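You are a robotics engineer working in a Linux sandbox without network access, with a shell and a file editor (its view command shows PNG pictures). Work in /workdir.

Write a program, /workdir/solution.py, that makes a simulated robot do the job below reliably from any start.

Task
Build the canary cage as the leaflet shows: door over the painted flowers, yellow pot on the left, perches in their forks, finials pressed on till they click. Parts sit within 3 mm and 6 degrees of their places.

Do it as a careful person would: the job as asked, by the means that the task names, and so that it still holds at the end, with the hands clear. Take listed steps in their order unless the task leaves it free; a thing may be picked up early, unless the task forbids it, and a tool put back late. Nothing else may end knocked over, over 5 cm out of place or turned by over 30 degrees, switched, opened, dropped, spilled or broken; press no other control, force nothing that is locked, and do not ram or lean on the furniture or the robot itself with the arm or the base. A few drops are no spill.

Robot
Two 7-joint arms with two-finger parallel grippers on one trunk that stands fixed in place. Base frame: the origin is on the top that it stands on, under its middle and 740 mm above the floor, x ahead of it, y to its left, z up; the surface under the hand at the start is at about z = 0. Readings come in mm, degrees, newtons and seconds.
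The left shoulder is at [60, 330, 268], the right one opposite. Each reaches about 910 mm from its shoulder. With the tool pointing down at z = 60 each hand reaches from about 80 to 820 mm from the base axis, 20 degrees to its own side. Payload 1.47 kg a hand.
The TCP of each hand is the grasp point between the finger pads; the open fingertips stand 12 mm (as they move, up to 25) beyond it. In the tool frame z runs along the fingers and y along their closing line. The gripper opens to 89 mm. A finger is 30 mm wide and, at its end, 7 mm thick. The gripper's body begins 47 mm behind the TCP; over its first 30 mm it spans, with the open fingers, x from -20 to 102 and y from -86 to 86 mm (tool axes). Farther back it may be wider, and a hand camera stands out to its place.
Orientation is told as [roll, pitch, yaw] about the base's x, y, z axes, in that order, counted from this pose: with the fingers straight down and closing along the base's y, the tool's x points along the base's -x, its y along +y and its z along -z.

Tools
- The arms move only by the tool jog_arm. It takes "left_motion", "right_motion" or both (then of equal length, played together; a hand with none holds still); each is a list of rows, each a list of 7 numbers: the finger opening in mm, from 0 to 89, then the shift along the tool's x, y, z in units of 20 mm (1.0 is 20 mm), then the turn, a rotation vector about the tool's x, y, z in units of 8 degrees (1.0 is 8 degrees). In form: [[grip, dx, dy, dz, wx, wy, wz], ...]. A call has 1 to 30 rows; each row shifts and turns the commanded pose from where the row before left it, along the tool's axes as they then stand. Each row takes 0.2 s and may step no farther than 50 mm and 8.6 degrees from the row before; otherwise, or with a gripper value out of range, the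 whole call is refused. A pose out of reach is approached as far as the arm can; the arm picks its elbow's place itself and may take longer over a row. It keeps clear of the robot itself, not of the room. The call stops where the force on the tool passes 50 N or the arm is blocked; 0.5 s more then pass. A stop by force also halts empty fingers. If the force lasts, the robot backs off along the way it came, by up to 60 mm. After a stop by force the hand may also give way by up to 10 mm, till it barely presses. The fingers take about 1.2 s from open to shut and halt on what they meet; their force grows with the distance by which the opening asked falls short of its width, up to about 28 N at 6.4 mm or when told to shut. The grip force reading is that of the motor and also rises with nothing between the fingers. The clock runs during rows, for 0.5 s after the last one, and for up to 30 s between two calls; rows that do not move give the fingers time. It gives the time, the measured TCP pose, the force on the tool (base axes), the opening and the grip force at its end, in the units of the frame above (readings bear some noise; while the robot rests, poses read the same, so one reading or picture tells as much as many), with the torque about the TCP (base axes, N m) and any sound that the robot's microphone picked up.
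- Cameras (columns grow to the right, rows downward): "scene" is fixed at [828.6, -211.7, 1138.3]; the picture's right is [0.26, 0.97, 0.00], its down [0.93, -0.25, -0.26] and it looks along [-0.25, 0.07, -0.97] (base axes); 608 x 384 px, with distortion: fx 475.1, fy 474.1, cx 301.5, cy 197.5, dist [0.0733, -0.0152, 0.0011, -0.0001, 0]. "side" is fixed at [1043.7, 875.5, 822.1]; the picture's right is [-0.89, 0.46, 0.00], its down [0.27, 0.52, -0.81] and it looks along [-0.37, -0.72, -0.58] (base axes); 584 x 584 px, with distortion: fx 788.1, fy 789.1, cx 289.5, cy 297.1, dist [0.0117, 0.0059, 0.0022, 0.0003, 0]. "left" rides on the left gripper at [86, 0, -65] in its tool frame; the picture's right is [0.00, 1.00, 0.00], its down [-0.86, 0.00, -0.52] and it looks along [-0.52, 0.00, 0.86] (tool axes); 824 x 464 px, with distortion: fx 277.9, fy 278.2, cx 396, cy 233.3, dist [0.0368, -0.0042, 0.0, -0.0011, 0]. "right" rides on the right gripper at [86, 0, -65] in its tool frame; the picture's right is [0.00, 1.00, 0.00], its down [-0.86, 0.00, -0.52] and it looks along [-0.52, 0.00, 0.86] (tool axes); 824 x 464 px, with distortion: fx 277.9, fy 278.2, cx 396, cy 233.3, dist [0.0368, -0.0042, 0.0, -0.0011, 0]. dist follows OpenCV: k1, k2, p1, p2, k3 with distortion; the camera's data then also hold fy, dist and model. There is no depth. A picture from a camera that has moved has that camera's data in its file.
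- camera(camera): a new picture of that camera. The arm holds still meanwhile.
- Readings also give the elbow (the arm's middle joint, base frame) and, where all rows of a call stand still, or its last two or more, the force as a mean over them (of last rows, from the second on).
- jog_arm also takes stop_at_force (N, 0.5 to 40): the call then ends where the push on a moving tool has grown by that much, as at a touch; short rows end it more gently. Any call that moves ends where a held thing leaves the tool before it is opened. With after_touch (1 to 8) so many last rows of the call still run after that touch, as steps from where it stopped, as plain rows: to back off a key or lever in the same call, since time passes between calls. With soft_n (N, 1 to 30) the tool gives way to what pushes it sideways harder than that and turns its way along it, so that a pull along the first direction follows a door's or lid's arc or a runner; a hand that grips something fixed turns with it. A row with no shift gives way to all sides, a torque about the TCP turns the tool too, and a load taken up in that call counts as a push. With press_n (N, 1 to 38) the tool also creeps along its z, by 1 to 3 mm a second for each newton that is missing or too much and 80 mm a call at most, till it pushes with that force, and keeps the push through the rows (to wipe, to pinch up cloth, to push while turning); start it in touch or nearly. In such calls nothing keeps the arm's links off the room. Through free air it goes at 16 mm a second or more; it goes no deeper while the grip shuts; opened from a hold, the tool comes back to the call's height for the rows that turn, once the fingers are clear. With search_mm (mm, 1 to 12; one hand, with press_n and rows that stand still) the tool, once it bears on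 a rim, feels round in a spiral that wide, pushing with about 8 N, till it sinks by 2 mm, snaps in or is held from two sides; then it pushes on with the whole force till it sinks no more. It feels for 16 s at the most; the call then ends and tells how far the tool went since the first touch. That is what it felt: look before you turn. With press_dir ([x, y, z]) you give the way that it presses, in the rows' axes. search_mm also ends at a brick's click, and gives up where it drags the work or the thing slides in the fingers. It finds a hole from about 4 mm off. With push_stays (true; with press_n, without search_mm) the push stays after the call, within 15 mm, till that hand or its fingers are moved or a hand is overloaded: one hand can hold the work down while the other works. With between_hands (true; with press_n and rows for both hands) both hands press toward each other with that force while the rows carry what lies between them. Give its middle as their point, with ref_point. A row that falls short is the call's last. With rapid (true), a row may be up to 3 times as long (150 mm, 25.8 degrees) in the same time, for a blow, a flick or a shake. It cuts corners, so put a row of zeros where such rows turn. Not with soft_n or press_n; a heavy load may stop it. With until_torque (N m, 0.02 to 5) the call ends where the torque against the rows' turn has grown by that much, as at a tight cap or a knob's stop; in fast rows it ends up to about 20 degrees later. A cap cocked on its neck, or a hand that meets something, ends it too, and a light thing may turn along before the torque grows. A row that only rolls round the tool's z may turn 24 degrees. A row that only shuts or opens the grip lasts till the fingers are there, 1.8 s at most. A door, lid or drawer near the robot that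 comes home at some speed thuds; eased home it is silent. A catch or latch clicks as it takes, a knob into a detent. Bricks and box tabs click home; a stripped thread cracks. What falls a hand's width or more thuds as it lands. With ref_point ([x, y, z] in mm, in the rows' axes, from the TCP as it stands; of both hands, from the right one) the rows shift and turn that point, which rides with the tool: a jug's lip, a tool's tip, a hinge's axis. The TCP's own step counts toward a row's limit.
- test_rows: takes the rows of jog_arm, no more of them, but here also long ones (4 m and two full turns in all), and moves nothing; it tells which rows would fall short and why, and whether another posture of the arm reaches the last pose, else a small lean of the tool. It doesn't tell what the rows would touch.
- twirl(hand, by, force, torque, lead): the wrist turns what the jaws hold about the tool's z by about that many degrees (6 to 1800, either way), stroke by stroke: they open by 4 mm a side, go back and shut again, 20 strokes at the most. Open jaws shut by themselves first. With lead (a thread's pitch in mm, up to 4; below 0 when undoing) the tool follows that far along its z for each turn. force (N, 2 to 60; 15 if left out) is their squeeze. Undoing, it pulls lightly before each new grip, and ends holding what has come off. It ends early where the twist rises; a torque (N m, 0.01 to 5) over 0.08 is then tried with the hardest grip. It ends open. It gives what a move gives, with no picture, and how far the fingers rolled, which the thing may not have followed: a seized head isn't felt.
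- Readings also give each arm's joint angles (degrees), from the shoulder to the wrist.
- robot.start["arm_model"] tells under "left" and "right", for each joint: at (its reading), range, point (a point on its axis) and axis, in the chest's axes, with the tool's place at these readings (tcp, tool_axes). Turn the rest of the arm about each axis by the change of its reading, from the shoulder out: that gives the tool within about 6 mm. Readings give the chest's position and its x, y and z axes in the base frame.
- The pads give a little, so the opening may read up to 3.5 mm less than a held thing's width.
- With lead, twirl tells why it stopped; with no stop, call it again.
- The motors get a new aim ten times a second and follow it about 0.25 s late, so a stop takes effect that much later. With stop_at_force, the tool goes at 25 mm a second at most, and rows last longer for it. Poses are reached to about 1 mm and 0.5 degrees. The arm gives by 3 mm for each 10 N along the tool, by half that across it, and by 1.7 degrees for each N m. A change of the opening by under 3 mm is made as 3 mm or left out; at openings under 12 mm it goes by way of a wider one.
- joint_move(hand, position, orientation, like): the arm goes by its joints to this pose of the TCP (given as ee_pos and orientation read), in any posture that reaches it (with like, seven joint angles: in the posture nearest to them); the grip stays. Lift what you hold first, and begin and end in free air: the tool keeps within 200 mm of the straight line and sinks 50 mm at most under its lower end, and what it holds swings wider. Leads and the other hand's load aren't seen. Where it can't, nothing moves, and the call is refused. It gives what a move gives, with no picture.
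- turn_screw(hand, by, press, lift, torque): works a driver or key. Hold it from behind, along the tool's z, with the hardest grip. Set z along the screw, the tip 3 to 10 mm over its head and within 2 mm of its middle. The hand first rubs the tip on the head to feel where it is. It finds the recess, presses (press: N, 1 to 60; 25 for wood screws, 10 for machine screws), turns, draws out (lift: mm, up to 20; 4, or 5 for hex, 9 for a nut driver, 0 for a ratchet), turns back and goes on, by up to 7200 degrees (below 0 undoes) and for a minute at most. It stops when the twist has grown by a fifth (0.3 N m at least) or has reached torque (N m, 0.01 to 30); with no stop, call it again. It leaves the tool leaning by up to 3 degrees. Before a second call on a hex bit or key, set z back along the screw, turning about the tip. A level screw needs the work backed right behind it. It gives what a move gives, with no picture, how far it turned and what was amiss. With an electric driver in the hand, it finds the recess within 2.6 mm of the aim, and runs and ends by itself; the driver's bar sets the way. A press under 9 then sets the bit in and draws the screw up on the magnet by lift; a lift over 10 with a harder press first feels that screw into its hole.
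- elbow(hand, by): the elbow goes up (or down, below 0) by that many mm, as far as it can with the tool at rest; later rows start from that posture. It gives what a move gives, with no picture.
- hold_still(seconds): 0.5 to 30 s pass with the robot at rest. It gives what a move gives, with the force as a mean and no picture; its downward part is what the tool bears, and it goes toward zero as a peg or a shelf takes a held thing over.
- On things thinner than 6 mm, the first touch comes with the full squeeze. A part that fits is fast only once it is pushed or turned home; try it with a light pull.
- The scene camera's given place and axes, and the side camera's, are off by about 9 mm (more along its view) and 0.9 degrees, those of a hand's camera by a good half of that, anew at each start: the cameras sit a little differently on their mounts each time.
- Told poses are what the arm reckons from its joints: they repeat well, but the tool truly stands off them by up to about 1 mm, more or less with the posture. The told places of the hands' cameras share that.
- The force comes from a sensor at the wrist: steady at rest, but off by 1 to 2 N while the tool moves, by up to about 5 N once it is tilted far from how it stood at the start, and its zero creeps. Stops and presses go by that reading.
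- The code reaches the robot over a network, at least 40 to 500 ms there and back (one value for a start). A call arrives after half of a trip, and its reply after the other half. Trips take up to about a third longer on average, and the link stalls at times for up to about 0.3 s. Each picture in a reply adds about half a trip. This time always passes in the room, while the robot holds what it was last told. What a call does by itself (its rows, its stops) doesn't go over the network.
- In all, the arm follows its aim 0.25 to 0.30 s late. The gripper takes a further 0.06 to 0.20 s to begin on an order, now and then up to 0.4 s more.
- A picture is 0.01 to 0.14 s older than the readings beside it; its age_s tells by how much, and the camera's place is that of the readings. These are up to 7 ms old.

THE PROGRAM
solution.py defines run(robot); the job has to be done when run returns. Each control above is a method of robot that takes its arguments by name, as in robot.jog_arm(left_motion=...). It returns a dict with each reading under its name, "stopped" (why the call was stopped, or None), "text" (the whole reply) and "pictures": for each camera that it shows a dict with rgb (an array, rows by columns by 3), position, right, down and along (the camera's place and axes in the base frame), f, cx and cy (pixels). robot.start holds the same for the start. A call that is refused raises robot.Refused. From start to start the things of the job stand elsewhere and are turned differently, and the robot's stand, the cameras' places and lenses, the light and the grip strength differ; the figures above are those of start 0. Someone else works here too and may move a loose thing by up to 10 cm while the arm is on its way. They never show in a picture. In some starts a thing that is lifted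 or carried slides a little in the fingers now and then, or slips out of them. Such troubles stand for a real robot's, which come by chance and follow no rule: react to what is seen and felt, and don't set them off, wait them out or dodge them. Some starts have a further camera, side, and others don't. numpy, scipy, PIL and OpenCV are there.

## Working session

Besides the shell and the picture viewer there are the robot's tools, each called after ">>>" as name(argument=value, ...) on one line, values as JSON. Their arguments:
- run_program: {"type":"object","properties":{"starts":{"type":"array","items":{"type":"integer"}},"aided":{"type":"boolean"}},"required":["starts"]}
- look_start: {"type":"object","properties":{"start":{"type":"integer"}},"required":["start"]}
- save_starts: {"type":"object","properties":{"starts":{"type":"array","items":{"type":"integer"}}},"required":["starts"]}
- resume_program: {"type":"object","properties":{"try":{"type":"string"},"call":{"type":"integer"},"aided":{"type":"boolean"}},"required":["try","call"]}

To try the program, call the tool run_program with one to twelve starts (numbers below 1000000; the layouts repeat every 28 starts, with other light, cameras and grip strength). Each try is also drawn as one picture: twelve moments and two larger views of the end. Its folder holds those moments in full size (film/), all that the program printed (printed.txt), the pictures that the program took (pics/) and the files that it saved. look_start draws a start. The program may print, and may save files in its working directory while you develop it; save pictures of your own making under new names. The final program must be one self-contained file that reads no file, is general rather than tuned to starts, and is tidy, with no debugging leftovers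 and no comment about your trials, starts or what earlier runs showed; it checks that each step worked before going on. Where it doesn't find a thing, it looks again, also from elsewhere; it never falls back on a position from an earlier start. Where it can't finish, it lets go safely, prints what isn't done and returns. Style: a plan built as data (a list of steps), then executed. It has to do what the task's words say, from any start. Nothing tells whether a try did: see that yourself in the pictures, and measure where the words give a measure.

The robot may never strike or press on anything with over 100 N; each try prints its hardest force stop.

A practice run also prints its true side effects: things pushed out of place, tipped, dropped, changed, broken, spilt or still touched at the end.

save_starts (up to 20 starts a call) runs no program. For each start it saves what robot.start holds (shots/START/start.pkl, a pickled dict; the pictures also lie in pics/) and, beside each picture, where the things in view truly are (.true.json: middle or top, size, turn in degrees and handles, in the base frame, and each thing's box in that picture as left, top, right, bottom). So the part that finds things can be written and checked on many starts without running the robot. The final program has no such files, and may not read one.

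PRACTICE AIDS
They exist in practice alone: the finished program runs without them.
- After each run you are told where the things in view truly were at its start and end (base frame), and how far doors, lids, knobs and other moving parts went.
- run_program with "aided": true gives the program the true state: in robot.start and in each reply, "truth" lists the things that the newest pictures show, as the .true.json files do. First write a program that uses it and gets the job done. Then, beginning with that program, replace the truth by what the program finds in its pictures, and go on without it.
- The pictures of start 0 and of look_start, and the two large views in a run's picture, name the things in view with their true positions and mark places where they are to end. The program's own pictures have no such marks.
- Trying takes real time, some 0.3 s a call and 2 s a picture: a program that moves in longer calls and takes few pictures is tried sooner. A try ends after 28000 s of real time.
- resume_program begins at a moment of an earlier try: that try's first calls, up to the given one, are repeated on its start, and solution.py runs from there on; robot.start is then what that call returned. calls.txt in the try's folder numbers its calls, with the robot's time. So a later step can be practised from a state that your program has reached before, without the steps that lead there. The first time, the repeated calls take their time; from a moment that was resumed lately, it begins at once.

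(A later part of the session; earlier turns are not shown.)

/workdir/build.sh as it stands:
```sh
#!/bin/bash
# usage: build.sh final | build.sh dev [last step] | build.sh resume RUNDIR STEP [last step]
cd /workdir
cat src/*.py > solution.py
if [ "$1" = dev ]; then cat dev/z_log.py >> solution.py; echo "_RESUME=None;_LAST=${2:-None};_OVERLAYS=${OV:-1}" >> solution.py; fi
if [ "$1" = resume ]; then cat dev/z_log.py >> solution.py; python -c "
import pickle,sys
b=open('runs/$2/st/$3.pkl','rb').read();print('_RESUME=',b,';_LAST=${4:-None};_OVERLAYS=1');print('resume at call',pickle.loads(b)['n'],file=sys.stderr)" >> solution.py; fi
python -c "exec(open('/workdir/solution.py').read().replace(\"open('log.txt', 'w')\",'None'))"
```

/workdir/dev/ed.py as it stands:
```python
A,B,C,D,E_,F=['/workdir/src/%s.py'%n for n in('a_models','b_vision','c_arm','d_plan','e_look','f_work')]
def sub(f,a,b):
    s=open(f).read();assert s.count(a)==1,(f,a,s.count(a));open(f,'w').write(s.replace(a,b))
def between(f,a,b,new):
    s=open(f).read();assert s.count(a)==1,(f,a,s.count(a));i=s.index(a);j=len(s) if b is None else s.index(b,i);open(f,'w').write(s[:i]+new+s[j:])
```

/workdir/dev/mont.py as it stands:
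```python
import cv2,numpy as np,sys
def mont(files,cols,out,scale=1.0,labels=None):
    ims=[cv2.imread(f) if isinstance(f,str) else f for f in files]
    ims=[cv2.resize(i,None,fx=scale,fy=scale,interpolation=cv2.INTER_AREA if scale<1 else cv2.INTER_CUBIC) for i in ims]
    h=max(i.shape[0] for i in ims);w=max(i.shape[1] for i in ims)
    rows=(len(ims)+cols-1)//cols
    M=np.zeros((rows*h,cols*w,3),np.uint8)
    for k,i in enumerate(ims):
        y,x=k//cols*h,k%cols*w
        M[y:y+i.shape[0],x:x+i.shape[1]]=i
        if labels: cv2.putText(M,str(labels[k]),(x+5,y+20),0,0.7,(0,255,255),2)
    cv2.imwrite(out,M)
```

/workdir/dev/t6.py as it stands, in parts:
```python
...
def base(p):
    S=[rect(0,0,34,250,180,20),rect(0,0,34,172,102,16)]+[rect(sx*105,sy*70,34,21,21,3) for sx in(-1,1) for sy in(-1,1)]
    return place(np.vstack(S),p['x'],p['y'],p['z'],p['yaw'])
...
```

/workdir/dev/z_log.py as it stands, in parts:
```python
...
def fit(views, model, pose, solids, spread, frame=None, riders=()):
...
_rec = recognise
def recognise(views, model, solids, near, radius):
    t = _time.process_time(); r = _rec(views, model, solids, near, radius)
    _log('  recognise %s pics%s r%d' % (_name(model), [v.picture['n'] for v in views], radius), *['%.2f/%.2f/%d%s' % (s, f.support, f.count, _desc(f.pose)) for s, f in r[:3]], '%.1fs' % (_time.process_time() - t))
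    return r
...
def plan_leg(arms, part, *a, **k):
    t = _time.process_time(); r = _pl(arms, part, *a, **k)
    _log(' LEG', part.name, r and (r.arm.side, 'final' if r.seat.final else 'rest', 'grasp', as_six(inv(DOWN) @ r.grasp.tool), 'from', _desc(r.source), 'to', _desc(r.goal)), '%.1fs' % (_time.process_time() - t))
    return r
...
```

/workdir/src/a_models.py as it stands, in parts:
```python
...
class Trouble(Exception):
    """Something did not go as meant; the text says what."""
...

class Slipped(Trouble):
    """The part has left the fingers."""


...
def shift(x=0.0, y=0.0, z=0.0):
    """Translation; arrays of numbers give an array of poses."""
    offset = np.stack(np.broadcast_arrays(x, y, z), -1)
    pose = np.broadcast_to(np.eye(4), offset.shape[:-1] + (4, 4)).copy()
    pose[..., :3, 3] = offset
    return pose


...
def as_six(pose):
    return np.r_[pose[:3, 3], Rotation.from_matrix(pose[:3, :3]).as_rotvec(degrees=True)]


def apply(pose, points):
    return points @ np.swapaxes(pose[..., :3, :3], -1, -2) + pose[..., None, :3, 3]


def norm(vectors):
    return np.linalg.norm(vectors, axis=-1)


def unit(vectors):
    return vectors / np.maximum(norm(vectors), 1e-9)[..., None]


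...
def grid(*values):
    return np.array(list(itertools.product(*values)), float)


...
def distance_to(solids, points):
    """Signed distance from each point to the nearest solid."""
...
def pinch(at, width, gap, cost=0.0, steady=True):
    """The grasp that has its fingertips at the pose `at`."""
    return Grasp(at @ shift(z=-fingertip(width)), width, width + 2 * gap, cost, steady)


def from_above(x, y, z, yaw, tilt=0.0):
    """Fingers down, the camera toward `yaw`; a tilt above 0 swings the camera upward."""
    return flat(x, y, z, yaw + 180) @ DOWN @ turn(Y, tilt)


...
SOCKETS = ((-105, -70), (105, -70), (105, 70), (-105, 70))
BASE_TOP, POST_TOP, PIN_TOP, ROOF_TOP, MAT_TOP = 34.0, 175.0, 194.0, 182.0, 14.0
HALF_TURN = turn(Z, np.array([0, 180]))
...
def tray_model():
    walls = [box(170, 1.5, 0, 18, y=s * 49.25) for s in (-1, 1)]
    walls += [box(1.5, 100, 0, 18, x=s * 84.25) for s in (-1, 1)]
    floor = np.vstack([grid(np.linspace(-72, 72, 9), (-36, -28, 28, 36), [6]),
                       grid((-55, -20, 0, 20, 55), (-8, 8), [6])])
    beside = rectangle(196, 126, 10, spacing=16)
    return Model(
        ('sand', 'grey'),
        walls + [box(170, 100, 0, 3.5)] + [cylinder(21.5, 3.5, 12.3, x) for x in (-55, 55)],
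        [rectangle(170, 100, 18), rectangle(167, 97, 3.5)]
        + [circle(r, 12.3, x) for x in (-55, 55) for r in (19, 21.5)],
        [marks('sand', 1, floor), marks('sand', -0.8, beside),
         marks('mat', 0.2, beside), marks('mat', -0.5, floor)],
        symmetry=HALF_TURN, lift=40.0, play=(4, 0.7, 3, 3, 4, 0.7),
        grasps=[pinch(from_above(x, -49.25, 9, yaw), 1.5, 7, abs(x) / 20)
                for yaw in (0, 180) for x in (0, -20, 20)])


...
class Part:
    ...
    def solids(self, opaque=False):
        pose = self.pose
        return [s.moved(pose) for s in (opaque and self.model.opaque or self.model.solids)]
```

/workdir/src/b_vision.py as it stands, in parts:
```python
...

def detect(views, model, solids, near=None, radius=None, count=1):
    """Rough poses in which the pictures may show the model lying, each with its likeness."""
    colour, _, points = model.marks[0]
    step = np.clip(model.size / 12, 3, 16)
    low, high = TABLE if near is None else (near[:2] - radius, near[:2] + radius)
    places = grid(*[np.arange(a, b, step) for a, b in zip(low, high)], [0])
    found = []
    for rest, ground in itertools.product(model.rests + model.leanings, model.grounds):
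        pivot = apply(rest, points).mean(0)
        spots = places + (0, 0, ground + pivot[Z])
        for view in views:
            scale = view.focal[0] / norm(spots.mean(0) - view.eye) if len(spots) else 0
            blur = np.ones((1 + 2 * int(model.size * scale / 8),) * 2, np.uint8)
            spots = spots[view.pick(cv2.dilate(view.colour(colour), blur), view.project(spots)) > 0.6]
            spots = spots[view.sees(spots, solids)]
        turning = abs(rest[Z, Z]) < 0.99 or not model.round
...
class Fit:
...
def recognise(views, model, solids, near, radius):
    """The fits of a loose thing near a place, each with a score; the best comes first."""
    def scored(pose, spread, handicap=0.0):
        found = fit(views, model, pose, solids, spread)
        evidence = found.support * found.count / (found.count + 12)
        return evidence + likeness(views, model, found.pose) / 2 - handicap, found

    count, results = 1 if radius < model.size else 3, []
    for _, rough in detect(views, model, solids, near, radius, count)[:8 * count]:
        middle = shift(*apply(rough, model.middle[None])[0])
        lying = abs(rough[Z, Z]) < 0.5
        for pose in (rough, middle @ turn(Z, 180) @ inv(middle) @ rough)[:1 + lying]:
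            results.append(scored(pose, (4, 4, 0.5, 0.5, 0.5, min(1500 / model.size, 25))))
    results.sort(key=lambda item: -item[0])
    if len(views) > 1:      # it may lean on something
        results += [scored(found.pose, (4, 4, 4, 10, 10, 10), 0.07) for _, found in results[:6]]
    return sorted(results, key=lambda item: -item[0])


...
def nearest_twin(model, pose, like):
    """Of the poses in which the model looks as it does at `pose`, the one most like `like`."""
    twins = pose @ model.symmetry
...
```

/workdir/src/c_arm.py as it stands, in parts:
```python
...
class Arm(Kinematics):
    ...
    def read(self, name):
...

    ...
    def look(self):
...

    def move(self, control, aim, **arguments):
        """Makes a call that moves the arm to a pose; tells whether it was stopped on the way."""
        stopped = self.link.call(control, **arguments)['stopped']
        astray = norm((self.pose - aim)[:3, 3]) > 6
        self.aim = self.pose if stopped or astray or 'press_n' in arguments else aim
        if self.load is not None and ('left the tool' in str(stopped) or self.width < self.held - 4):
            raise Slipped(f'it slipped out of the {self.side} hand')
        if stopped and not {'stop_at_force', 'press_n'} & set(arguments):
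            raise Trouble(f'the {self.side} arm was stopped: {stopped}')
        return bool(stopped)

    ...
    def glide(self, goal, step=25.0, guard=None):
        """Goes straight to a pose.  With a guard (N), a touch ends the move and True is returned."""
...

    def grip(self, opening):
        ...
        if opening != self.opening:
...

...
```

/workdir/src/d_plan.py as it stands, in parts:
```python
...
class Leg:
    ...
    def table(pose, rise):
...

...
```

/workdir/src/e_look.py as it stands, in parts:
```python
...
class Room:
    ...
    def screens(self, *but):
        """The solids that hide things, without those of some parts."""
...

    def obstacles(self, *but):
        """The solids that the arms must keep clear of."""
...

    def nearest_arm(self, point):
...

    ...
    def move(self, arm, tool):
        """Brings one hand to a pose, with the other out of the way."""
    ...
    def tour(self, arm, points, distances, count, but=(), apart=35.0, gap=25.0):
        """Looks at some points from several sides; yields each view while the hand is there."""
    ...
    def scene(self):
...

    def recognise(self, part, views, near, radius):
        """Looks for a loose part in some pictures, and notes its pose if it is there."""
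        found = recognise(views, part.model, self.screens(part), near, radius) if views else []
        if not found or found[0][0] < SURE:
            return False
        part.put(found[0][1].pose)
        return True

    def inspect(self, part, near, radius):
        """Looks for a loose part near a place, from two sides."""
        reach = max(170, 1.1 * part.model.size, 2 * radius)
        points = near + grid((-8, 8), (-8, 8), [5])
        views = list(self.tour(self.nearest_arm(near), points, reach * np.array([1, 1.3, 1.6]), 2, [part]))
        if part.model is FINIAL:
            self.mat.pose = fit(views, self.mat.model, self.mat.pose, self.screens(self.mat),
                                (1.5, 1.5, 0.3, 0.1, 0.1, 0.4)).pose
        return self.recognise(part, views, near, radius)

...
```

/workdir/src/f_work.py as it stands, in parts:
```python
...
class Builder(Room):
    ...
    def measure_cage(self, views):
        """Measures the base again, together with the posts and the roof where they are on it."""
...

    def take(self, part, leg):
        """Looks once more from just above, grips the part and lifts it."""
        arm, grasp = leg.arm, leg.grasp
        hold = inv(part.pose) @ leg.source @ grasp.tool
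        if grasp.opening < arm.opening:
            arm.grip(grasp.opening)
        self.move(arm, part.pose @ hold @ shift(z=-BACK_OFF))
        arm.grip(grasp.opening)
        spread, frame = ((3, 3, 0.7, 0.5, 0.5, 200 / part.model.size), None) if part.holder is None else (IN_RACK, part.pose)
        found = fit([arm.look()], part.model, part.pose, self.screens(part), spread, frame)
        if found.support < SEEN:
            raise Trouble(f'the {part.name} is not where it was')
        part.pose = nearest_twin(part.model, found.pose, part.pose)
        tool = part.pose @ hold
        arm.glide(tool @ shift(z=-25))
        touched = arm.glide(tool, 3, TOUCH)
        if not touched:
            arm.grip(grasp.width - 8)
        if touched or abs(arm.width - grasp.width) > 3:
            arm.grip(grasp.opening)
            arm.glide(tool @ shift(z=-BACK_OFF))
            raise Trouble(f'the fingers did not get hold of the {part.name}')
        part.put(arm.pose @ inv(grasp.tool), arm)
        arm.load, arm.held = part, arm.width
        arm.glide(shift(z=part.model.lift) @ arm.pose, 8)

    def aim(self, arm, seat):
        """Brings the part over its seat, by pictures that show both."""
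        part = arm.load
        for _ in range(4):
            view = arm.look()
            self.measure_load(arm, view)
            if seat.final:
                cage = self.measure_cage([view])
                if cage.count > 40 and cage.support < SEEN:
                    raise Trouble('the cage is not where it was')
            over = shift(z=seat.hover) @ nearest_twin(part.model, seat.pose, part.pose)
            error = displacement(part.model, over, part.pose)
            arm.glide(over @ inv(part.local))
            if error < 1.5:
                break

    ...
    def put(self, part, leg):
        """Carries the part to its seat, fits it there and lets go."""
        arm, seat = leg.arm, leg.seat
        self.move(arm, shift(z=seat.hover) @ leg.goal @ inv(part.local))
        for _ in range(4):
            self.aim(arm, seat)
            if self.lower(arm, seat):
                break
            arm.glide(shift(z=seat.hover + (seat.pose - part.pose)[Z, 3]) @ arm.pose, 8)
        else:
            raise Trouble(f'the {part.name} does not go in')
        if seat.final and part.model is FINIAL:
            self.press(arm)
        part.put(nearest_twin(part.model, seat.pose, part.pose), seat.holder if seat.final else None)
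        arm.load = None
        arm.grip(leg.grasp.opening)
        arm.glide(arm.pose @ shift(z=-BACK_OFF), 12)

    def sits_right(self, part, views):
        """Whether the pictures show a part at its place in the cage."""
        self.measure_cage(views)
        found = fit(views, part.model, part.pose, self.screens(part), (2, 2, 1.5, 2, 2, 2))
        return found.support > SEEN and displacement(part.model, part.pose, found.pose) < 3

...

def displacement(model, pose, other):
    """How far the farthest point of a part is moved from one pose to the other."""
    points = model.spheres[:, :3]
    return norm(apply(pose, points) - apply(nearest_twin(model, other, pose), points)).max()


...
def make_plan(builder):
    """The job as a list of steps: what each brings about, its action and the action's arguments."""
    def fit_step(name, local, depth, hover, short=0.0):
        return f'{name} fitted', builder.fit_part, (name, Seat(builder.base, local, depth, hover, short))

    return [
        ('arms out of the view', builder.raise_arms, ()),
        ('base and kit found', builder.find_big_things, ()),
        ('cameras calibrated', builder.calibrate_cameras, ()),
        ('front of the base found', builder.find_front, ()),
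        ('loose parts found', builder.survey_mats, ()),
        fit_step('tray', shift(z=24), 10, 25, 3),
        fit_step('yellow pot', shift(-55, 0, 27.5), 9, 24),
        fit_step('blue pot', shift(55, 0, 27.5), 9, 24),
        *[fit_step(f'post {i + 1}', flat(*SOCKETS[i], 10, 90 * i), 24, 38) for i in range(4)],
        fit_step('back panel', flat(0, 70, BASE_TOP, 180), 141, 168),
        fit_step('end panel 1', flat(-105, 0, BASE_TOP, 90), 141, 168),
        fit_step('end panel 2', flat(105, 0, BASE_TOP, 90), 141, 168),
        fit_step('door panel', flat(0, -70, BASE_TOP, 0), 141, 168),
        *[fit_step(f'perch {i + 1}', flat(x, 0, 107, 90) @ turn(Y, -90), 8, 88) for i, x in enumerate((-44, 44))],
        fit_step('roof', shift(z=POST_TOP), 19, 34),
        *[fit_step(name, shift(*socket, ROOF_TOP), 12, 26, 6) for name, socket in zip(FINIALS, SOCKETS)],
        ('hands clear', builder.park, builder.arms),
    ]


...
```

>>> resume_program(try="012_start4", call=88, aided=true)

```text
start 4: the program ran to its end; ended at 210 s after 13 calls; force stops 0; side effects: none; picture: runs/013_start4/film.png
truly, at the start (base frame, mm): cage base middle [590.0, -170.0, 17.0], turned 90.0 degrees; floor tray middle [676.0, -432.0, 23.0], turned 86.0 degrees; cage roof middle [493.0, -468.0, 65.0], turned 86.0 degrees; corner post middle [430.0, 253.0, 106.0], turned 90.0 degrees; corner post middle [485.0, 253.0, 106.0], turned 90.0 degrees; corner post middle [540.0, 253.0, 106.0], turned 90.0 degrees; corner post middle [595.0, 253.0, 106.0], turned 90.0 degrees; door panel middle [570.0, 95.0, 84.0], turned 90.0 degrees; back panel middle [527.0, 95.0, 84.0], turned -90.0 degrees; end panel middle [470.0, 130.0, 84.0], turned 90.0 degrees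; end panel middle [422.0, 130.0, 84.0], turned 90.0 degrees; perch middle [625.0, 65.0, 28.0], turned 90.0 degrees; perch middle [668.0, 65.0, 28.0], turned 90.0 degrees; seed pot middle [630.0, 180.0, 29.0], turned 90.0 degrees; water pot middle [667.0, 254.0, 29.0], turned -9.0 degrees; finial middle [748.0, -552.0, 15.0], turned 22.0 degrees
truly, at the end (base frame, mm): cage base middle [590.0, -170.0, 17.0], turned 90.0 degrees; floor tray middle [647.0, -440.0, 23.0], turned 87.0 degrees; cage roof middle [493.0, -468.0, 65.0], turned 86.0 degrees; corner post middle [430.0, 253.0, 106.0], turned 90.0 degrees; corner post middle [485.0, 253.0, 106.0], turned 90.0 degrees; corner post middle [540.0, 253.0, 106.0], turned 90.0 degrees; corner post middle [595.0, 253.0, 106.0], turned 90.0 degrees; door panel middle [570.0, 95.0, 84.0], turned 90.0 degrees; back panel middle [527.0, 95.0, 84.0], turned -90.0 degrees; end panel middle [470.0, 130.0, 84.0], turned 90.0 degrees; end panel middle [422.0, 130.0, 84.0], turned 90.0 degrees; perch middle [625.0, 65.0, 28.0], turned 90.0 degrees; perch middle [668.0, 65.0, 28.0], turned 90.0 degrees; seed pot middle [630.0, 180.0, 29.0], turned 90.0 degrees; water pot middle [667.0, 254.0, 29.0], turned -9.0 degrees; finial middle [748.0, -552.0, 15.0], turned 22.0 degrees
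start [627.1, -428.1, 47.6] 15.1 0.1 ([647.0, -440.0, 23.0], 0) None
shut [627.1, -428.1, 47.6] 0.0 19.8 ([647.0, -440.0, 23.0], 0) None
up10 [627.7, -428.5, 57.7] 0.0 20.7 ([647.0, -440.0, 23.0], 0) None
up30 [627.4, -428.2, 77.8] 0.0 20.2 ([647.0, -440.0, 23.0], 0) None
wait [627.4, -428.2, 77.6] 0.0 20.2 ([647.0, -440.0, 23.0], 0) None
wait [627.4, -428.2, 77.6] 0.0 20.3 ([647.0, -440.0, 23.0], 0) None
wait [627.4, -428.2, 77.6] 0.0 20.0 ([647.0, -440.0, 23.0], 0) None
```

>>> resume_program(try="012_start24", call=91, aided=true)

```text
start 24: the program ran to its end; ended at 207 s after 13 calls; force stops 0; side effects: none; picture: runs/014_start24/film.png
truly, at the start (base frame, mm): cage base middle [569.0, -174.0, 17.0], turned -152.0 degrees; floor tray middle [678.0, -417.0, 23.0], turned 90.0 degrees; cage roof middle [498.0, -465.0, 65.0], turned 90.0 degrees; corner post middle [430.0, 253.0, 106.0], turned 90.0 degrees; corner post middle [485.0, 253.0, 106.0], turned 90.0 degrees; corner post middle [540.0, 253.0, 106.0], turned 90.0 degrees; corner post middle [595.0, 253.0, 106.0], turned 90.0 degrees; door panel middle [570.0, 95.0, 84.0], turned 90.0 degrees; back panel middle [527.0, 95.0, 84.0], turned -90.0 degrees; end panel middle [470.0, 130.0, 84.0], turned 90.0 degrees; end panel middle [422.0, 130.0, 84.0], turned 90.0 degrees; perch middle [625.0, 65.0, 28.0], turned 90.0 degrees; perch middle [668.0, 65.0, 28.0], turned 90.0 degrees; seed pot middle [630.0, 180.0, 29.0], turned 90.0 degrees; water pot middle [696.0, 199.0, 29.0], turned -74.0 degrees; finial middle [705.0, -540.0, 29.0], turned 90.0 degrees
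truly, at the end (base frame, mm): cage base middle [569.0, -174.0, 17.0], turned -152.0 degrees; floor tray middle [672.0, -417.0, 23.0], turned 90.0 degrees; cage roof middle [498.0, -465.0, 65.0], turned 90.0 degrees; corner post middle [430.0, 253.0, 106.0], turned 90.0 degrees; corner post middle [485.0, 253.0, 106.0], turned 90.0 degrees; corner post middle [540.0, 253.0, 106.0], turned 90.0 degrees; corner post middle [595.0, 253.0, 106.0], turned 90.0 degrees; door panel middle [570.0, 95.0, 84.0], turned 90.0 degrees; back panel middle [527.0, 95.0, 84.0], turned -90.0 degrees; end panel middle [470.0, 130.0, 84.0], turned 90.0 degrees; end panel middle [422.0, 130.0, 84.0], turned 90.0 degrees; perch middle [625.0, 65.0, 28.0], turned 90.0 degrees; perch middle [668.0, 65.0, 28.0], turned 90.0 degrees; seed pot middle [630.0, 180.0, 29.0], turned 90.0 degrees; water pot middle [696.0, 199.0, 29.0], turned -74.0 degrees; finial middle [705.0, -540.0, 29.0], turned 90.0 degrees
start [626.0, -418.3, 46.5] 15.7 0.0 ([678.0, -417.0, 23.0], 0) None
shut [627.2, -418.6, 47.1] 2.8 24.9 ([676.0, -417.0, 23.0], 0) None
up10 [626.3, -418.5, 56.7] 2.8 25.3 ([675.0, -417.0, 32.0], 1) None
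up30 [626.6, -418.6, 77.2] 0.0 22.8 ([672.0, -417.0, 23.0], 0) stopped in row 4 (right hand): the held thing left the tool; the commanded pose is now the measured one
wait [626.6, -418.6, 77.2] 0.0 22.5 ([672.0, -417.0, 23.0], 0) None
wait [626.6, -418.6, 77.2] 0.0 22.7 ([672.0, -417.0, 23.0], 0) None
wait [626.6, -418.6, 77.2] 0.0 22.9 ([672.0, -417.0, 23.0], 0) None
```

```bash
cd /workdir && python -c "
import sys,glob;sys.path.insert(0,'dev')
from mont import mont
mont(sorted(glob.glob('runs/014_start24/pics/*_right.png'))[-7:-1],2,'v/m0.png')
"
```

```text
(no output)
```

View /workdir/v/m0.png

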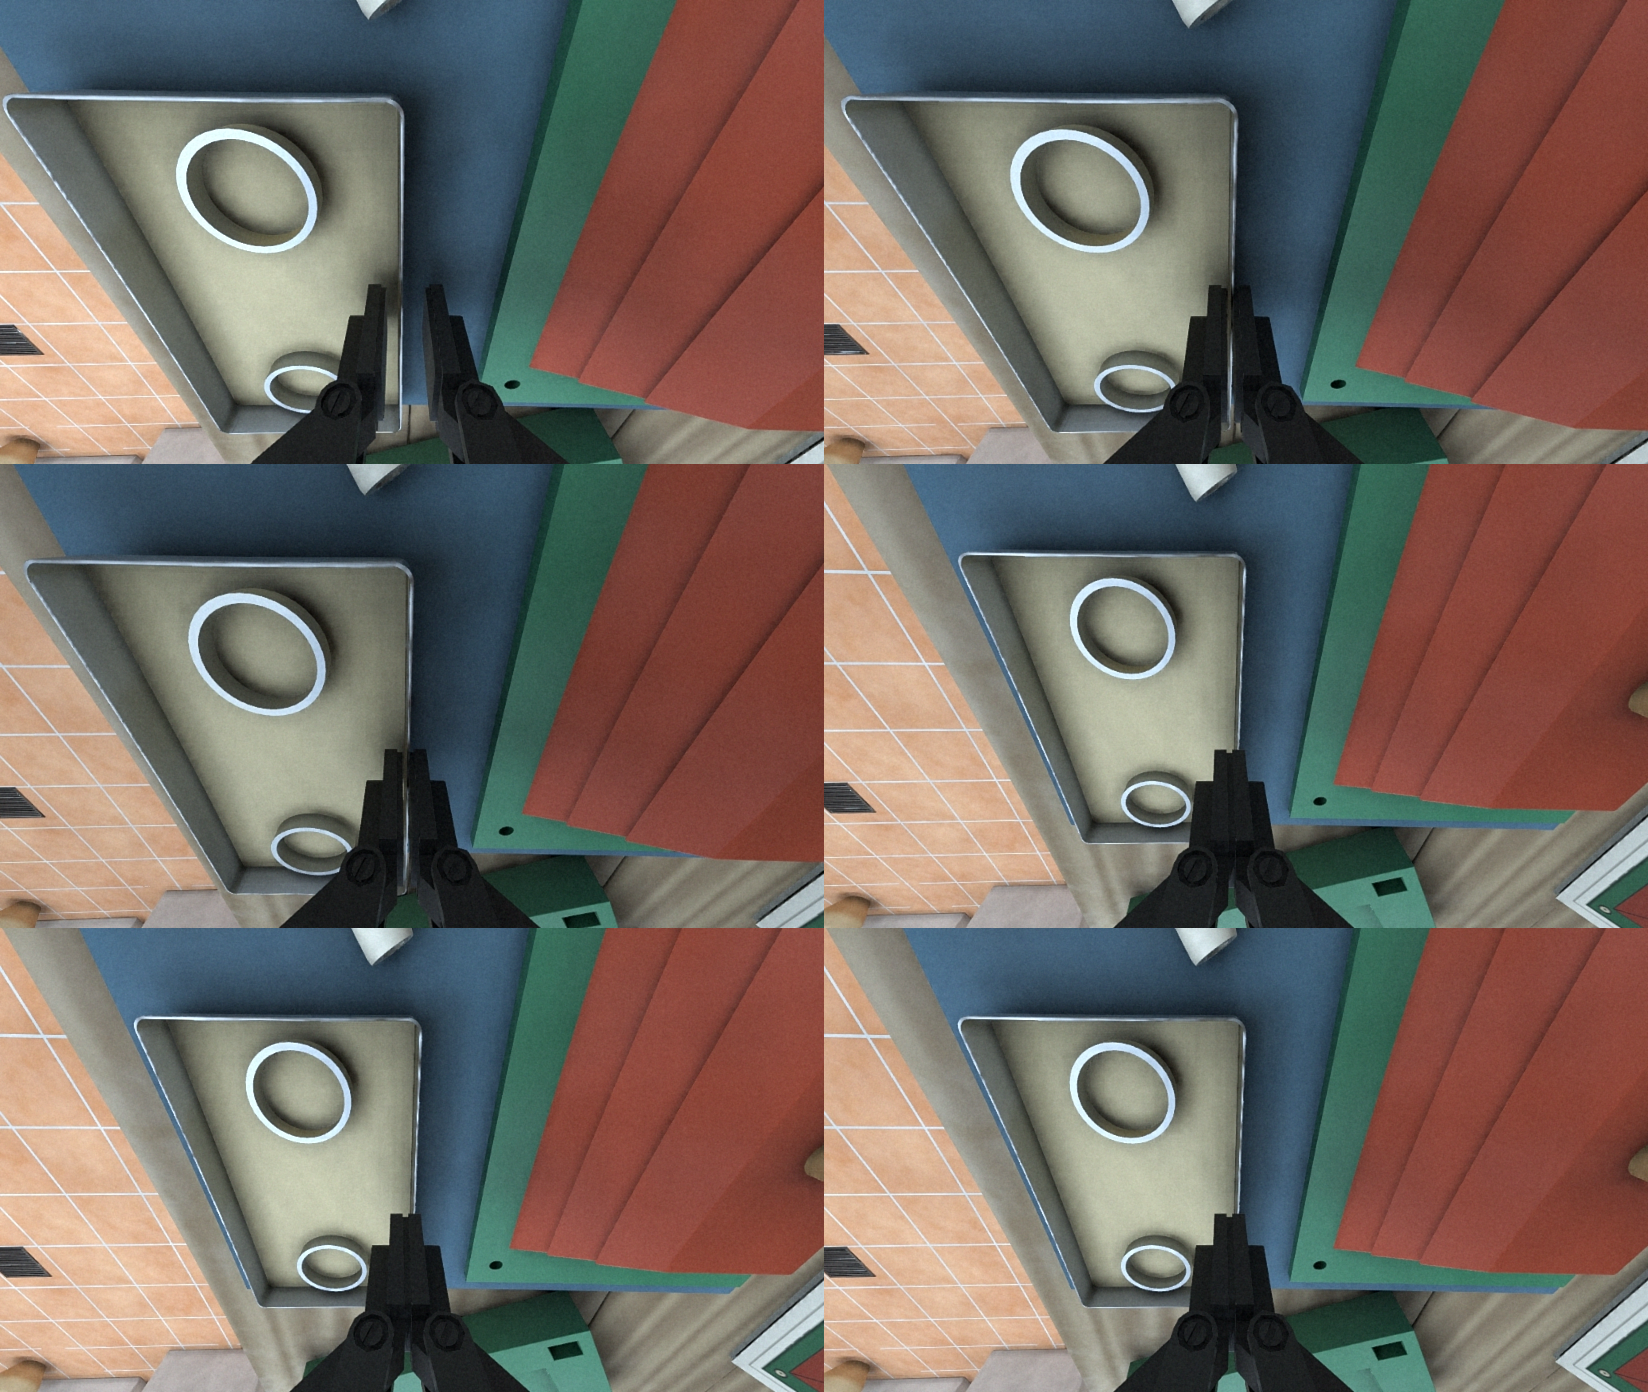

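```bash
cd /workdir && cat > solution.py <<'E'
import numpy as np
def run(robot):
    def tray():
        return [x for x in robot.camera(camera='right')['truth'] if x['name']=='floor tray'][0]
    r=robot.start
    def go(g,d,n):
        return robot.jog_arm(right_motion=[[g,*(np.array(d)/20/n).tolist(),0,0,0]]*n)
    for k in range(6):
        r=go(0,(0,0,0),3);out=[r['right_grip_width']]
        for d in ((0,0,-40),(40,0,0),(-40,0,0),(0,0,-40),(0,0,40),(0,0,0),(0,0,0)):
            r=go(0,d,5 if any(d) else 30);out.append(r['right_grip_width'])
            if r['stopped']:break
        t=tray();print(k,out,r['stopped'] and 'DROP',t['centre'],t['tilt'],round(r['time']))
        if not r['stopped']:
            r=go(0,(0,0,r['right_ee_pos'][2]-47.5),6);r=go(16,(0,0,0),3);r=go(16,(0,0,-30),3)
        else: r=go(16,(0,0,0),3)
        t=tray();p=r['right_ee_pos'];yaw=np.radians(r['right_orientation'][2]);d=np.array([t['centre'][0]-49-p[0],t['centre'][1]-p[1]])
        x=np.array([-np.cos(yaw),-np.sin(yaw)]);y=np.array([-np.sin(yaw),np.cos(yaw)])
        r=go(16,(d@x,d@y,0),2);r=go(16,(0,0,r['right_ee_pos'][2]-47),8)
E
```

```text
(no output)
```

>>> resume_program(try="012_start24", call=91, aided=true)

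```text
start 24: the program ran to its end; ended at 340 s after 82 calls; force stops 0; side effects: none; picture: runs/015_start24/film.png
truly, at the start (base frame, mm): cage base middle [569.0, -174.0, 17.0], turned -152.0 degrees; floor tray middle [678.0, -417.0, 23.0], turned 90.0 degrees; cage roof middle [498.0, -465.0, 65.0], turned 90.0 degrees; corner post middle [430.0, 253.0, 106.0], turned 90.0 degrees; corner post middle [485.0, 253.0, 106.0], turned 90.0 degrees; corner post middle [540.0, 253.0, 106.0], turned 90.0 degrees; corner post middle [595.0, 253.0, 106.0], turned 90.0 degrees; door panel middle [570.0, 95.0, 84.0], turned 90.0 degrees; back panel middle [527.0, 95.0, 84.0], turned -90.0 degrees; end panel middle [470.0, 130.0, 84.0], turned 90.0 degrees; end panel middle [422.0, 130.0, 84.0], turned 90.0 degrees; perch middle [625.0, 65.0, 28.0], turned 90.0 degrees; perch middle [668.0, 65.0, 28.0], turned 90.0 degrees; seed pot middle [630.0, 180.0, 29.0], turned 90.0 degrees; water pot middle [696.0, 199.0, 29.0], turned -74.0 degrees; finial middle [705.0, -540.0, 29.0], turned 90.0 degrees
truly, at the end (base frame, mm): cage base middle [569.0, -174.0, 17.0], turned -152.0 degrees; floor tray middle [672.0, -418.0, 23.0], turned 90.0 degrees; cage roof middle [498.0, -465.0, 65.0], turned 90.0 degrees; corner post middle [430.0, 253.0, 106.0], turned 90.0 degrees; corner post middle [485.0, 253.0, 106.0], turned 90.0 degrees; corner post middle [540.0, 253.0, 106.0], turned 90.0 degrees; corner post middle [595.0, 253.0, 106.0], turned 90.0 degrees; door panel middle [570.0, 95.0, 84.0], turned 90.0 degrees; back panel middle [527.0, 95.0, 84.0], turned -90.0 degrees; end panel middle [470.0, 130.0, 84.0], turned 90.0 degrees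; end panel middle [422.0, 130.0, 84.0], turned 90.0 degrees; perch middle [625.0, 65.0, 28.0], turned 90.0 degrees; perch middle [668.0, 65.0, 28.0], turned 90.0 degrees; seed pot middle [630.0, 180.0, 29.0], turned 90.0 degrees; water pot middle [696.0, 199.0, 29.0], turned -74.0 degrees; finial middle [705.0, -540.0, 29.0], turned 90.0 degrees
0 [2.8, 2.8, 2.8, 2.8, 2.8, 2.8, 3.1, 3.1] None [675.0, -417.0, 62.0] 1 199
1 [2.8, 2.8, 2.8, 3.1, 3.1, 3.1, 3.1, 3.1] None [676.0, -417.0, 61.0] 2 230
2 [2.8, 0.0] DROP [671.0, -418.0, 23.0] 0 242
3 [2.8, 2.8, 2.8, 2.8, 2.8, 2.8, 3.1, 3.1] None [671.0, -418.0, 62.0] 1 270
4 [2.8, 2.8, 2.8, 2.8, 2.8, 2.8, 3.1, 3.1] None [671.0, -417.0, 63.0] 1 300
5 [2.8, 2.8, 2.8, 2.8, 2.8, 2.8, 3.1, 3.1] None [672.0, -418.0, 62.0] 1 332
```

```bash
cd /workdir && cat > solution.py <<'E'
import numpy as np
def run(robot):
    def tray():
        return [x for x in robot.camera(camera='right')['truth'] if x['name']=='floor tray'][0]
    r=robot.start
    def go(g,d,n):
        return robot.jog_arm(right_motion=[[g,*(np.array(d)/20/n).tolist(),0,0,0]]*n)
    for z in (44,48,44,48):
      res=''
      for k in range(8):
        r=go(16,(0,0,r['right_ee_pos'][2]-z),4)
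        r=go(0,(0,0,0),3)
        for i,d in enumerate(((0,0,-40),(40,0,0),(-40,0,0),(0,0,40))):
            r=go(0,d,5)
            if r['stopped']:break
        res+=str(i) if r['stopped'] else '.'
        drop=r['stopped']
        r=go(16,(0,0,0),3)
        if drop:
            r=go(16,(0,0,r['right_ee_pos'][2]-80),3)
            t=tray();p=r['right_ee_pos'];yaw=np.radians(r['right_orientation'][2]);d=np.array([t['centre'][0]-49-p[0],t['centre'][1]-p[1]])
            x=np.array([-np.cos(yaw),-np.sin(yaw)]);y=np.array([-np.sin(yaw),np.cos(yaw)])
            r=go(16,(d@x,d@y,0),2)
      print(z,res,r['time'])
E
```

```text
(no output)
```

>>> resume_program(try="012_start24", call=91, aided=true)

```text
start 24: the program ran to its end; ended at 530 s after 224 calls; force stops 0; side effects: none; picture: runs/016_start24/film.png
truly, at the start (base frame, mm): cage base middle [569.0, -174.0, 17.0], turned -152.0 degrees; floor tray middle [678.0, -417.0, 23.0], turned 90.0 degrees; cage roof middle [498.0, -465.0, 65.0], turned 90.0 degrees; corner post middle [430.0, 253.0, 106.0], turned 90.0 degrees; corner post middle [485.0, 253.0, 106.0], turned 90.0 degrees; corner post middle [540.0, 253.0, 106.0], turned 90.0 degrees; corner post middle [595.0, 253.0, 106.0], turned 90.0 degrees; door panel middle [570.0, 95.0, 84.0], turned 90.0 degrees; back panel middle [527.0, 95.0, 84.0], turned -90.0 degrees; end panel middle [470.0, 130.0, 84.0], turned 90.0 degrees; end panel middle [422.0, 130.0, 84.0], turned 90.0 degrees; perch middle [625.0, 65.0, 28.0], turned 90.0 degrees; perch middle [668.0, 65.0, 28.0], turned 90.0 degrees; seed pot middle [630.0, 180.0, 29.0], turned 90.0 degrees; water pot middle [696.0, 199.0, 29.0], turned -74.0 degrees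; finial middle [705.0, -540.0, 29.0], turned 90.0 degrees
truly, at the end (base frame, mm): cage base middle [569.0, -174.0, 17.0], turned -152.0 degrees; floor tray middle [675.0, -418.0, 23.0], turned 90.0 degrees; cage roof middle [498.0, -465.0, 65.0], turned 90.0 degrees; corner post middle [430.0, 253.0, 106.0], turned 90.0 degrees; corner post middle [485.0, 253.0, 106.0], turned 90.0 degrees; corner post middle [540.0, 253.0, 106.0], turned 90.0 degrees; corner post middle [595.0, 253.0, 106.0], turned 90.0 degrees; door panel middle [570.0, 95.0, 84.0], turned 90.0 degrees; back panel middle [527.0, 95.0, 84.0], turned -90.0 degrees; end panel middle [470.0, 130.0, 84.0], turned 90.0 degrees; end panel middle [422.0, 130.0, 84.0], turned 90.0 degrees; perch middle [625.0, 65.0, 28.0], turned 90.0 degrees; perch middle [668.0, 65.0, 28.0], turned 90.0 degrees; seed pot middle [630.0, 180.0, 29.0], turned 90.0 degrees; water pot middle [696.0, 199.0, 29.0], turned -74.0 degrees; finial middle [705.0, -540.0, 29.0], turned 90.0 degrees
44 ........ 265.1
48 ........ 354.5
44 ........ 443.4
48 ....0... 530.4
```

```bash
cd /workdir
python - <<'E'
exec(open('/workdir/dev/ed.py').read())
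sub(A,"pinch(from_above(x, -49.25, 9, yaw), 1.5, 7, abs(x) / 20)","pinch(from_above(x, -48.7, 5.5, yaw), 3, 6.5, abs(x) / 20)")
sub(A,"walls + [box(170, 100, 0, 3.5)]","walls + [box(170, 100, 0, 3.5)]")
sub(C,"self.width < self.held - 4","self.width < self.held / 2")
sub(B,"def detect(views, model, solids, near=None, radius=None, count=1):","def detect(views, model, solids, near=None, radius=None, count=1, grounds=()):")
sub(B,"model.rests + model.leanings, model.grounds):","model.rests + model.leanings, (*model.grounds, *grounds)):")
sub(B,'''def recognise(views, model, solids, near, radius):
    """The fits of a loose thing near a place, each with a score; the best comes first."""''','''def recognise(views, model, solids, near, radius, grounds=(), guesses=()):
    """The fits of a thing near a place, each with a score; the best comes first.

    `grounds` are heights of further tops that it may lie on, `guesses` poses that it may have.
    """''')
sub(B,'''    count, results = 1 if radius < model.size else 3, []
    for _, rough in detect(views, model, solids, near, radius, count)[:8 * count]:''','''    count = 1 if radius < model.size else 3
    results = [scored(guess, (3, 3, 1, 1.5, 1.5, 2)) for guess in guesses]
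    for _, rough in detect(views, model, solids, near, radius, count, grounds)[:8 * count]:''')
sub('/workdir/dev/z_log.py',"""def recognise(views, model, solids, near, radius):
    t = _time.process_time(); r = _rec(views, model, solids, near, radius)""","""def recognise(views, model, solids, near, radius, *a, **k):
    t = _time.process_time(); r = _rec(views, model, solids, near, radius, *a, **k)""")
between(E_,"    def recognise(self","    def inspect",'''    def recognise(self, part, views, near, radius, guesses=()):
        """Looks for a part in some pictures, and notes its pose if it is there."""
        by_cage = distance_to(self.base.solids(), near * (1, 1, 0)) < radius
        grounds = (TRAY_FLOOR, BASE_TOP) if by_cage else ()
        found = views and recognise(views, part.model, self.screens(part), near, radius, grounds, guesses)
        if not found or found[0][0] < SURE:
            return False
        part.put(found[0][1].pose)
        return True

''')
sub(A,"BASE_TOP, POST_TOP, PIN_TOP, ROOF_TOP, MAT_TOP = 34.0, 175.0, 194.0, 182.0, 14.0","MAT_TOP, TRAY_FLOOR, BASE_TOP, POST_TOP, ROOF_TOP = 14.0, 27.5, 34.0, 175.0, 182.0")
between(E_,"    def inspect",None,'''    def inspect(self, part, near, radius, guesses=()):
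        """Looks for a part near a place, from two sides."""
        reach = max(170, 1.1 * part.model.size, 2 * radius)
        points = near + grid((-8, 8), (-8, 8), [5])
        views = list(self.tour(self.nearest_arm(near), points, reach * np.array([1, 1.3, 1.6]), 2, [part]))
        if part.model is FINIAL and views:
            self.mat.pose = fit(views, self.mat.model, self.mat.pose, self.screens(self.mat),
                                (1.5, 1.5, 0.3, 0.1, 0.1, 0.4)).pose
        return self.recognise(part, views, near, radius, guesses)

    def locate(self, part, guesses=()):
        """Finds a part: where it last was, then round there, then anywhere on the table."""
        if part.known:
            last = part.middle
            if self.inspect(part, last, 15, [part.pose, *guesses]):
                return
            last[Z] = 25
            if self.inspect(part, last, 140, guesses) and self.inspect(part, part.middle, 15, [part.pose]):
                return
        part.holder = part.local = None
        for score, pose in detect([self.scene()], part.model, self.screens(), count=2)[:3]:
            if score > 0.25 and self.inspect(part, apply(pose, part.model.middle[None])[0], 45):
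                return
        along = self.mat.middle - self.board.middle
        for share, out in grid((0, 1, 0.5, -0.2, 1.2), (110, -60, -230)):
            place = self.board.middle + share * along + out * unit(np.cross((0, 0, 1), along))
            views = list(self.tour(self.nearest_arm(place), place[None], (330, 400), 1))
            if self.recognise(part, views, place, 220) and self.inspect(part, part.middle, 25):
                return
        part.holder = part.local = None
        raise Lost(f'the {part.name} is not to be found')
''')
sub(A,'''class Slipped(Trouble):''','''class Lost(Trouble):
    """A thing is nowhere to be seen."""


class Slipped(Trouble):''')
between(F,"    def take(self","    def aim(",'''    def look_again(self, arm, part):
        """Measures a part that the open hand is near; gives how far it is off where it was."""
        loose = (3, 3, 0.7, 0.5, 0.5, 200 / part.model.size)
        spread, frame = (loose, None) if part.holder is None else (IN_RACK, part.pose)
        found, before = fit([arm.look()], part.model, part.pose, self.screens(part), spread, frame), part.pose
        if found.support < SEEN:
            raise Trouble(f'the {part.name} is not where it was')
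        part.pose = nearest_twin(part.model, found.pose, before)
        return displacement(part.model, before, part.pose)

    def take(self, part, leg):
        """Grips a part and lifts it, looking at it again from above and with the fingers round it."""
        arm, grasp = leg.arm, leg.grasp
        hold = inv(part.pose) @ leg.source @ grasp.tool
        arm.grip(min(grasp.opening, arm.opening))
        self.move(arm, part.pose @ hold @ shift(z=-BACK_OFF))
        arm.grip(grasp.opening)
        self.look_again(arm, part)
        tool = part.pose @ hold
        arm.glide(tool @ shift(z=-BACK_OFF))
        try:
            if arm.glide(tool @ shift(z=-9), 5, TOUCH) or arm.glide(tool, 2, TOUCH):
                if norm((tool - arm.pose)[:3, 3]) > 3:
                    raise Trouble(f'the fingers met something on the way to the {part.name}')
                arm.glide(arm.pose @ shift(z=-2))
            if self.look_again(arm, part) > 5:
                raise Trouble(f'the {part.name} has moved')
            seen = inv(arm.pose) @ part.pose @ inv(inv(hold) @ leg.grasp.tool @ inv(leg.grasp.tool)) if 0 else inv(arm.pose) @ part.pose
            arm.grip(grasp.width - 8)
            if abs(arm.width - grasp.width) > min(3, grasp.width / 2):
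                raise Trouble(f'the fingers did not get hold of the {part.name}')
        except Trouble:
            arm.grip(grasp.opening)
            arm.glide(tool @ shift(z=-BACK_OFF))
            raise
        aside = seen @ hold
        part.put(arm.pose @ shift(aside[X, 3], 0, aside[Z, 3]) @ inv(grasp.tool), arm)
        arm.load, arm.held = part, arm.width
        arm.glide(shift(z=part.model.lift) @ arm.aim, 8)

''')
sub(F,"seen = inv(arm.pose) @ part.pose @ inv(inv(hold) @ leg.grasp.tool @ inv(leg.grasp.tool)) if 0 else inv(arm.pose) @ part.pose","off = inv(arm.pose) @ part.pose @ hold")
sub(F,"""        aside = seen @ hold
        part.put(arm.pose @ shift(aside[X, 3], 0, aside[Z, 3])""","""        part.put(arm.pose @ shift(off[X, 3], 0, off[Z, 3])""")
between(F,"    def sits_right(","def displacement",'''    def sits_right(self, part, seat, views):
        """Whether the pictures show a part at its place in the cage; if so, it rides on the base."""
        self.measure_cage(views)
        goal = nearest_twin(part.model, seat.pose, part.pose)
        found = fit(views, part.model, goal, self.screens(part), (2, 2, 1.5, 2, 2, 2))
        middles = apply(np.array([goal, found.pose]), part.model.middle[None])[:, 0]
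        right = (found.support > SEEN and norm(middles[0] - middles[1]) < 2.5
                 and norm(as_six(inv(goal) @ nearest_twin(part.model, found.pose, goal))[3:]) < 4)
        part.put(goal if right else part.pose, self.base if right else None)
        return right

    def verify(self, part, seat):
        """Looks at a part's place from two sides."""
        middle = apply(seat.pose, part.model.middle[None])
        reach = max(170, 1.1 * part.model.size) * np.array([1, 1.3, 1.6])
        views = list(self.tour(self.nearest_arm(middle[0]), middle, reach, 2, [part]))
        return bool(views) and self.sits_right(part, seat, views)

    def recover(self, part):
        """Gets the hands free after a mishap."""
        for arm in self.arms:
            if arm.load is None:
                continue
            if arm.width < arm.held / 2:
                part.put(part.pose)
                arm.load = None
                arm.grip(arm.held + 12)
                arm.glide(arm.aim @ shift(z=-25))
            else:
                raise Lost('still holding')

    def fit_part(self, name, seat):
        """Brings one part to its seat, setting it down on the way where it needs another grasp."""
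        part, guesses, trouble = self.parts[name], [], None
        for _ in range(8):
            try:
                if part.holder is None or guesses:
                    self.locate(part, guesses)
                    if displacement(part.model, seat.pose, part.pose) < 6 and self.verify(part, seat):
                        return
                guesses = [part.pose, seat.pose]
                leg = plan_leg(self.arms, part, seat, self.board, self.obstacles(part))
                if leg is None:
                    raise Lost(f'no grasp brings the {name} to its place')
                self.take(part, leg)
                self.put(part, leg)
                if leg.seat.final and (self.sits_right(part, seat, [leg.arm.look()]) or self.verify(part, seat)):
                    return
            except Lost:
                raise
            except Trouble as error:
                trouble = error
                self.recover(part)
        raise trouble or Trouble(f'the {name} does not sit right')


''')
sub(F,"part.put(nearest_twin(part.model, seat.pose, part.pose), seat.holder if seat.final else None)","part.put(nearest_twin(part.model, seat.pose, part.pose))")
sub(F,"arm.glide(arm.pose @ shift(z=-BACK_OFF), 12)","arm.glide(arm.aim @ shift(z=-BACK_OFF), 12)")
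sub(F,"(seat.pose - part.pose)[Z, 3]) @ arm.pose, 8)","(seat.pose - part.pose)[Z, 3]) @ arm.aim, 8)")
sub(F,"shift(-55, 0, 27.5)","shift(-55, 0, TRAY_FLOOR)");sub(F,"shift(55, 0, 27.5)","shift(55, 0, TRAY_FLOOR)")
sub(F,"10, 25, 3)","10, 25, 0)")
E
./build.sh dev
```

```text
(no output)
```

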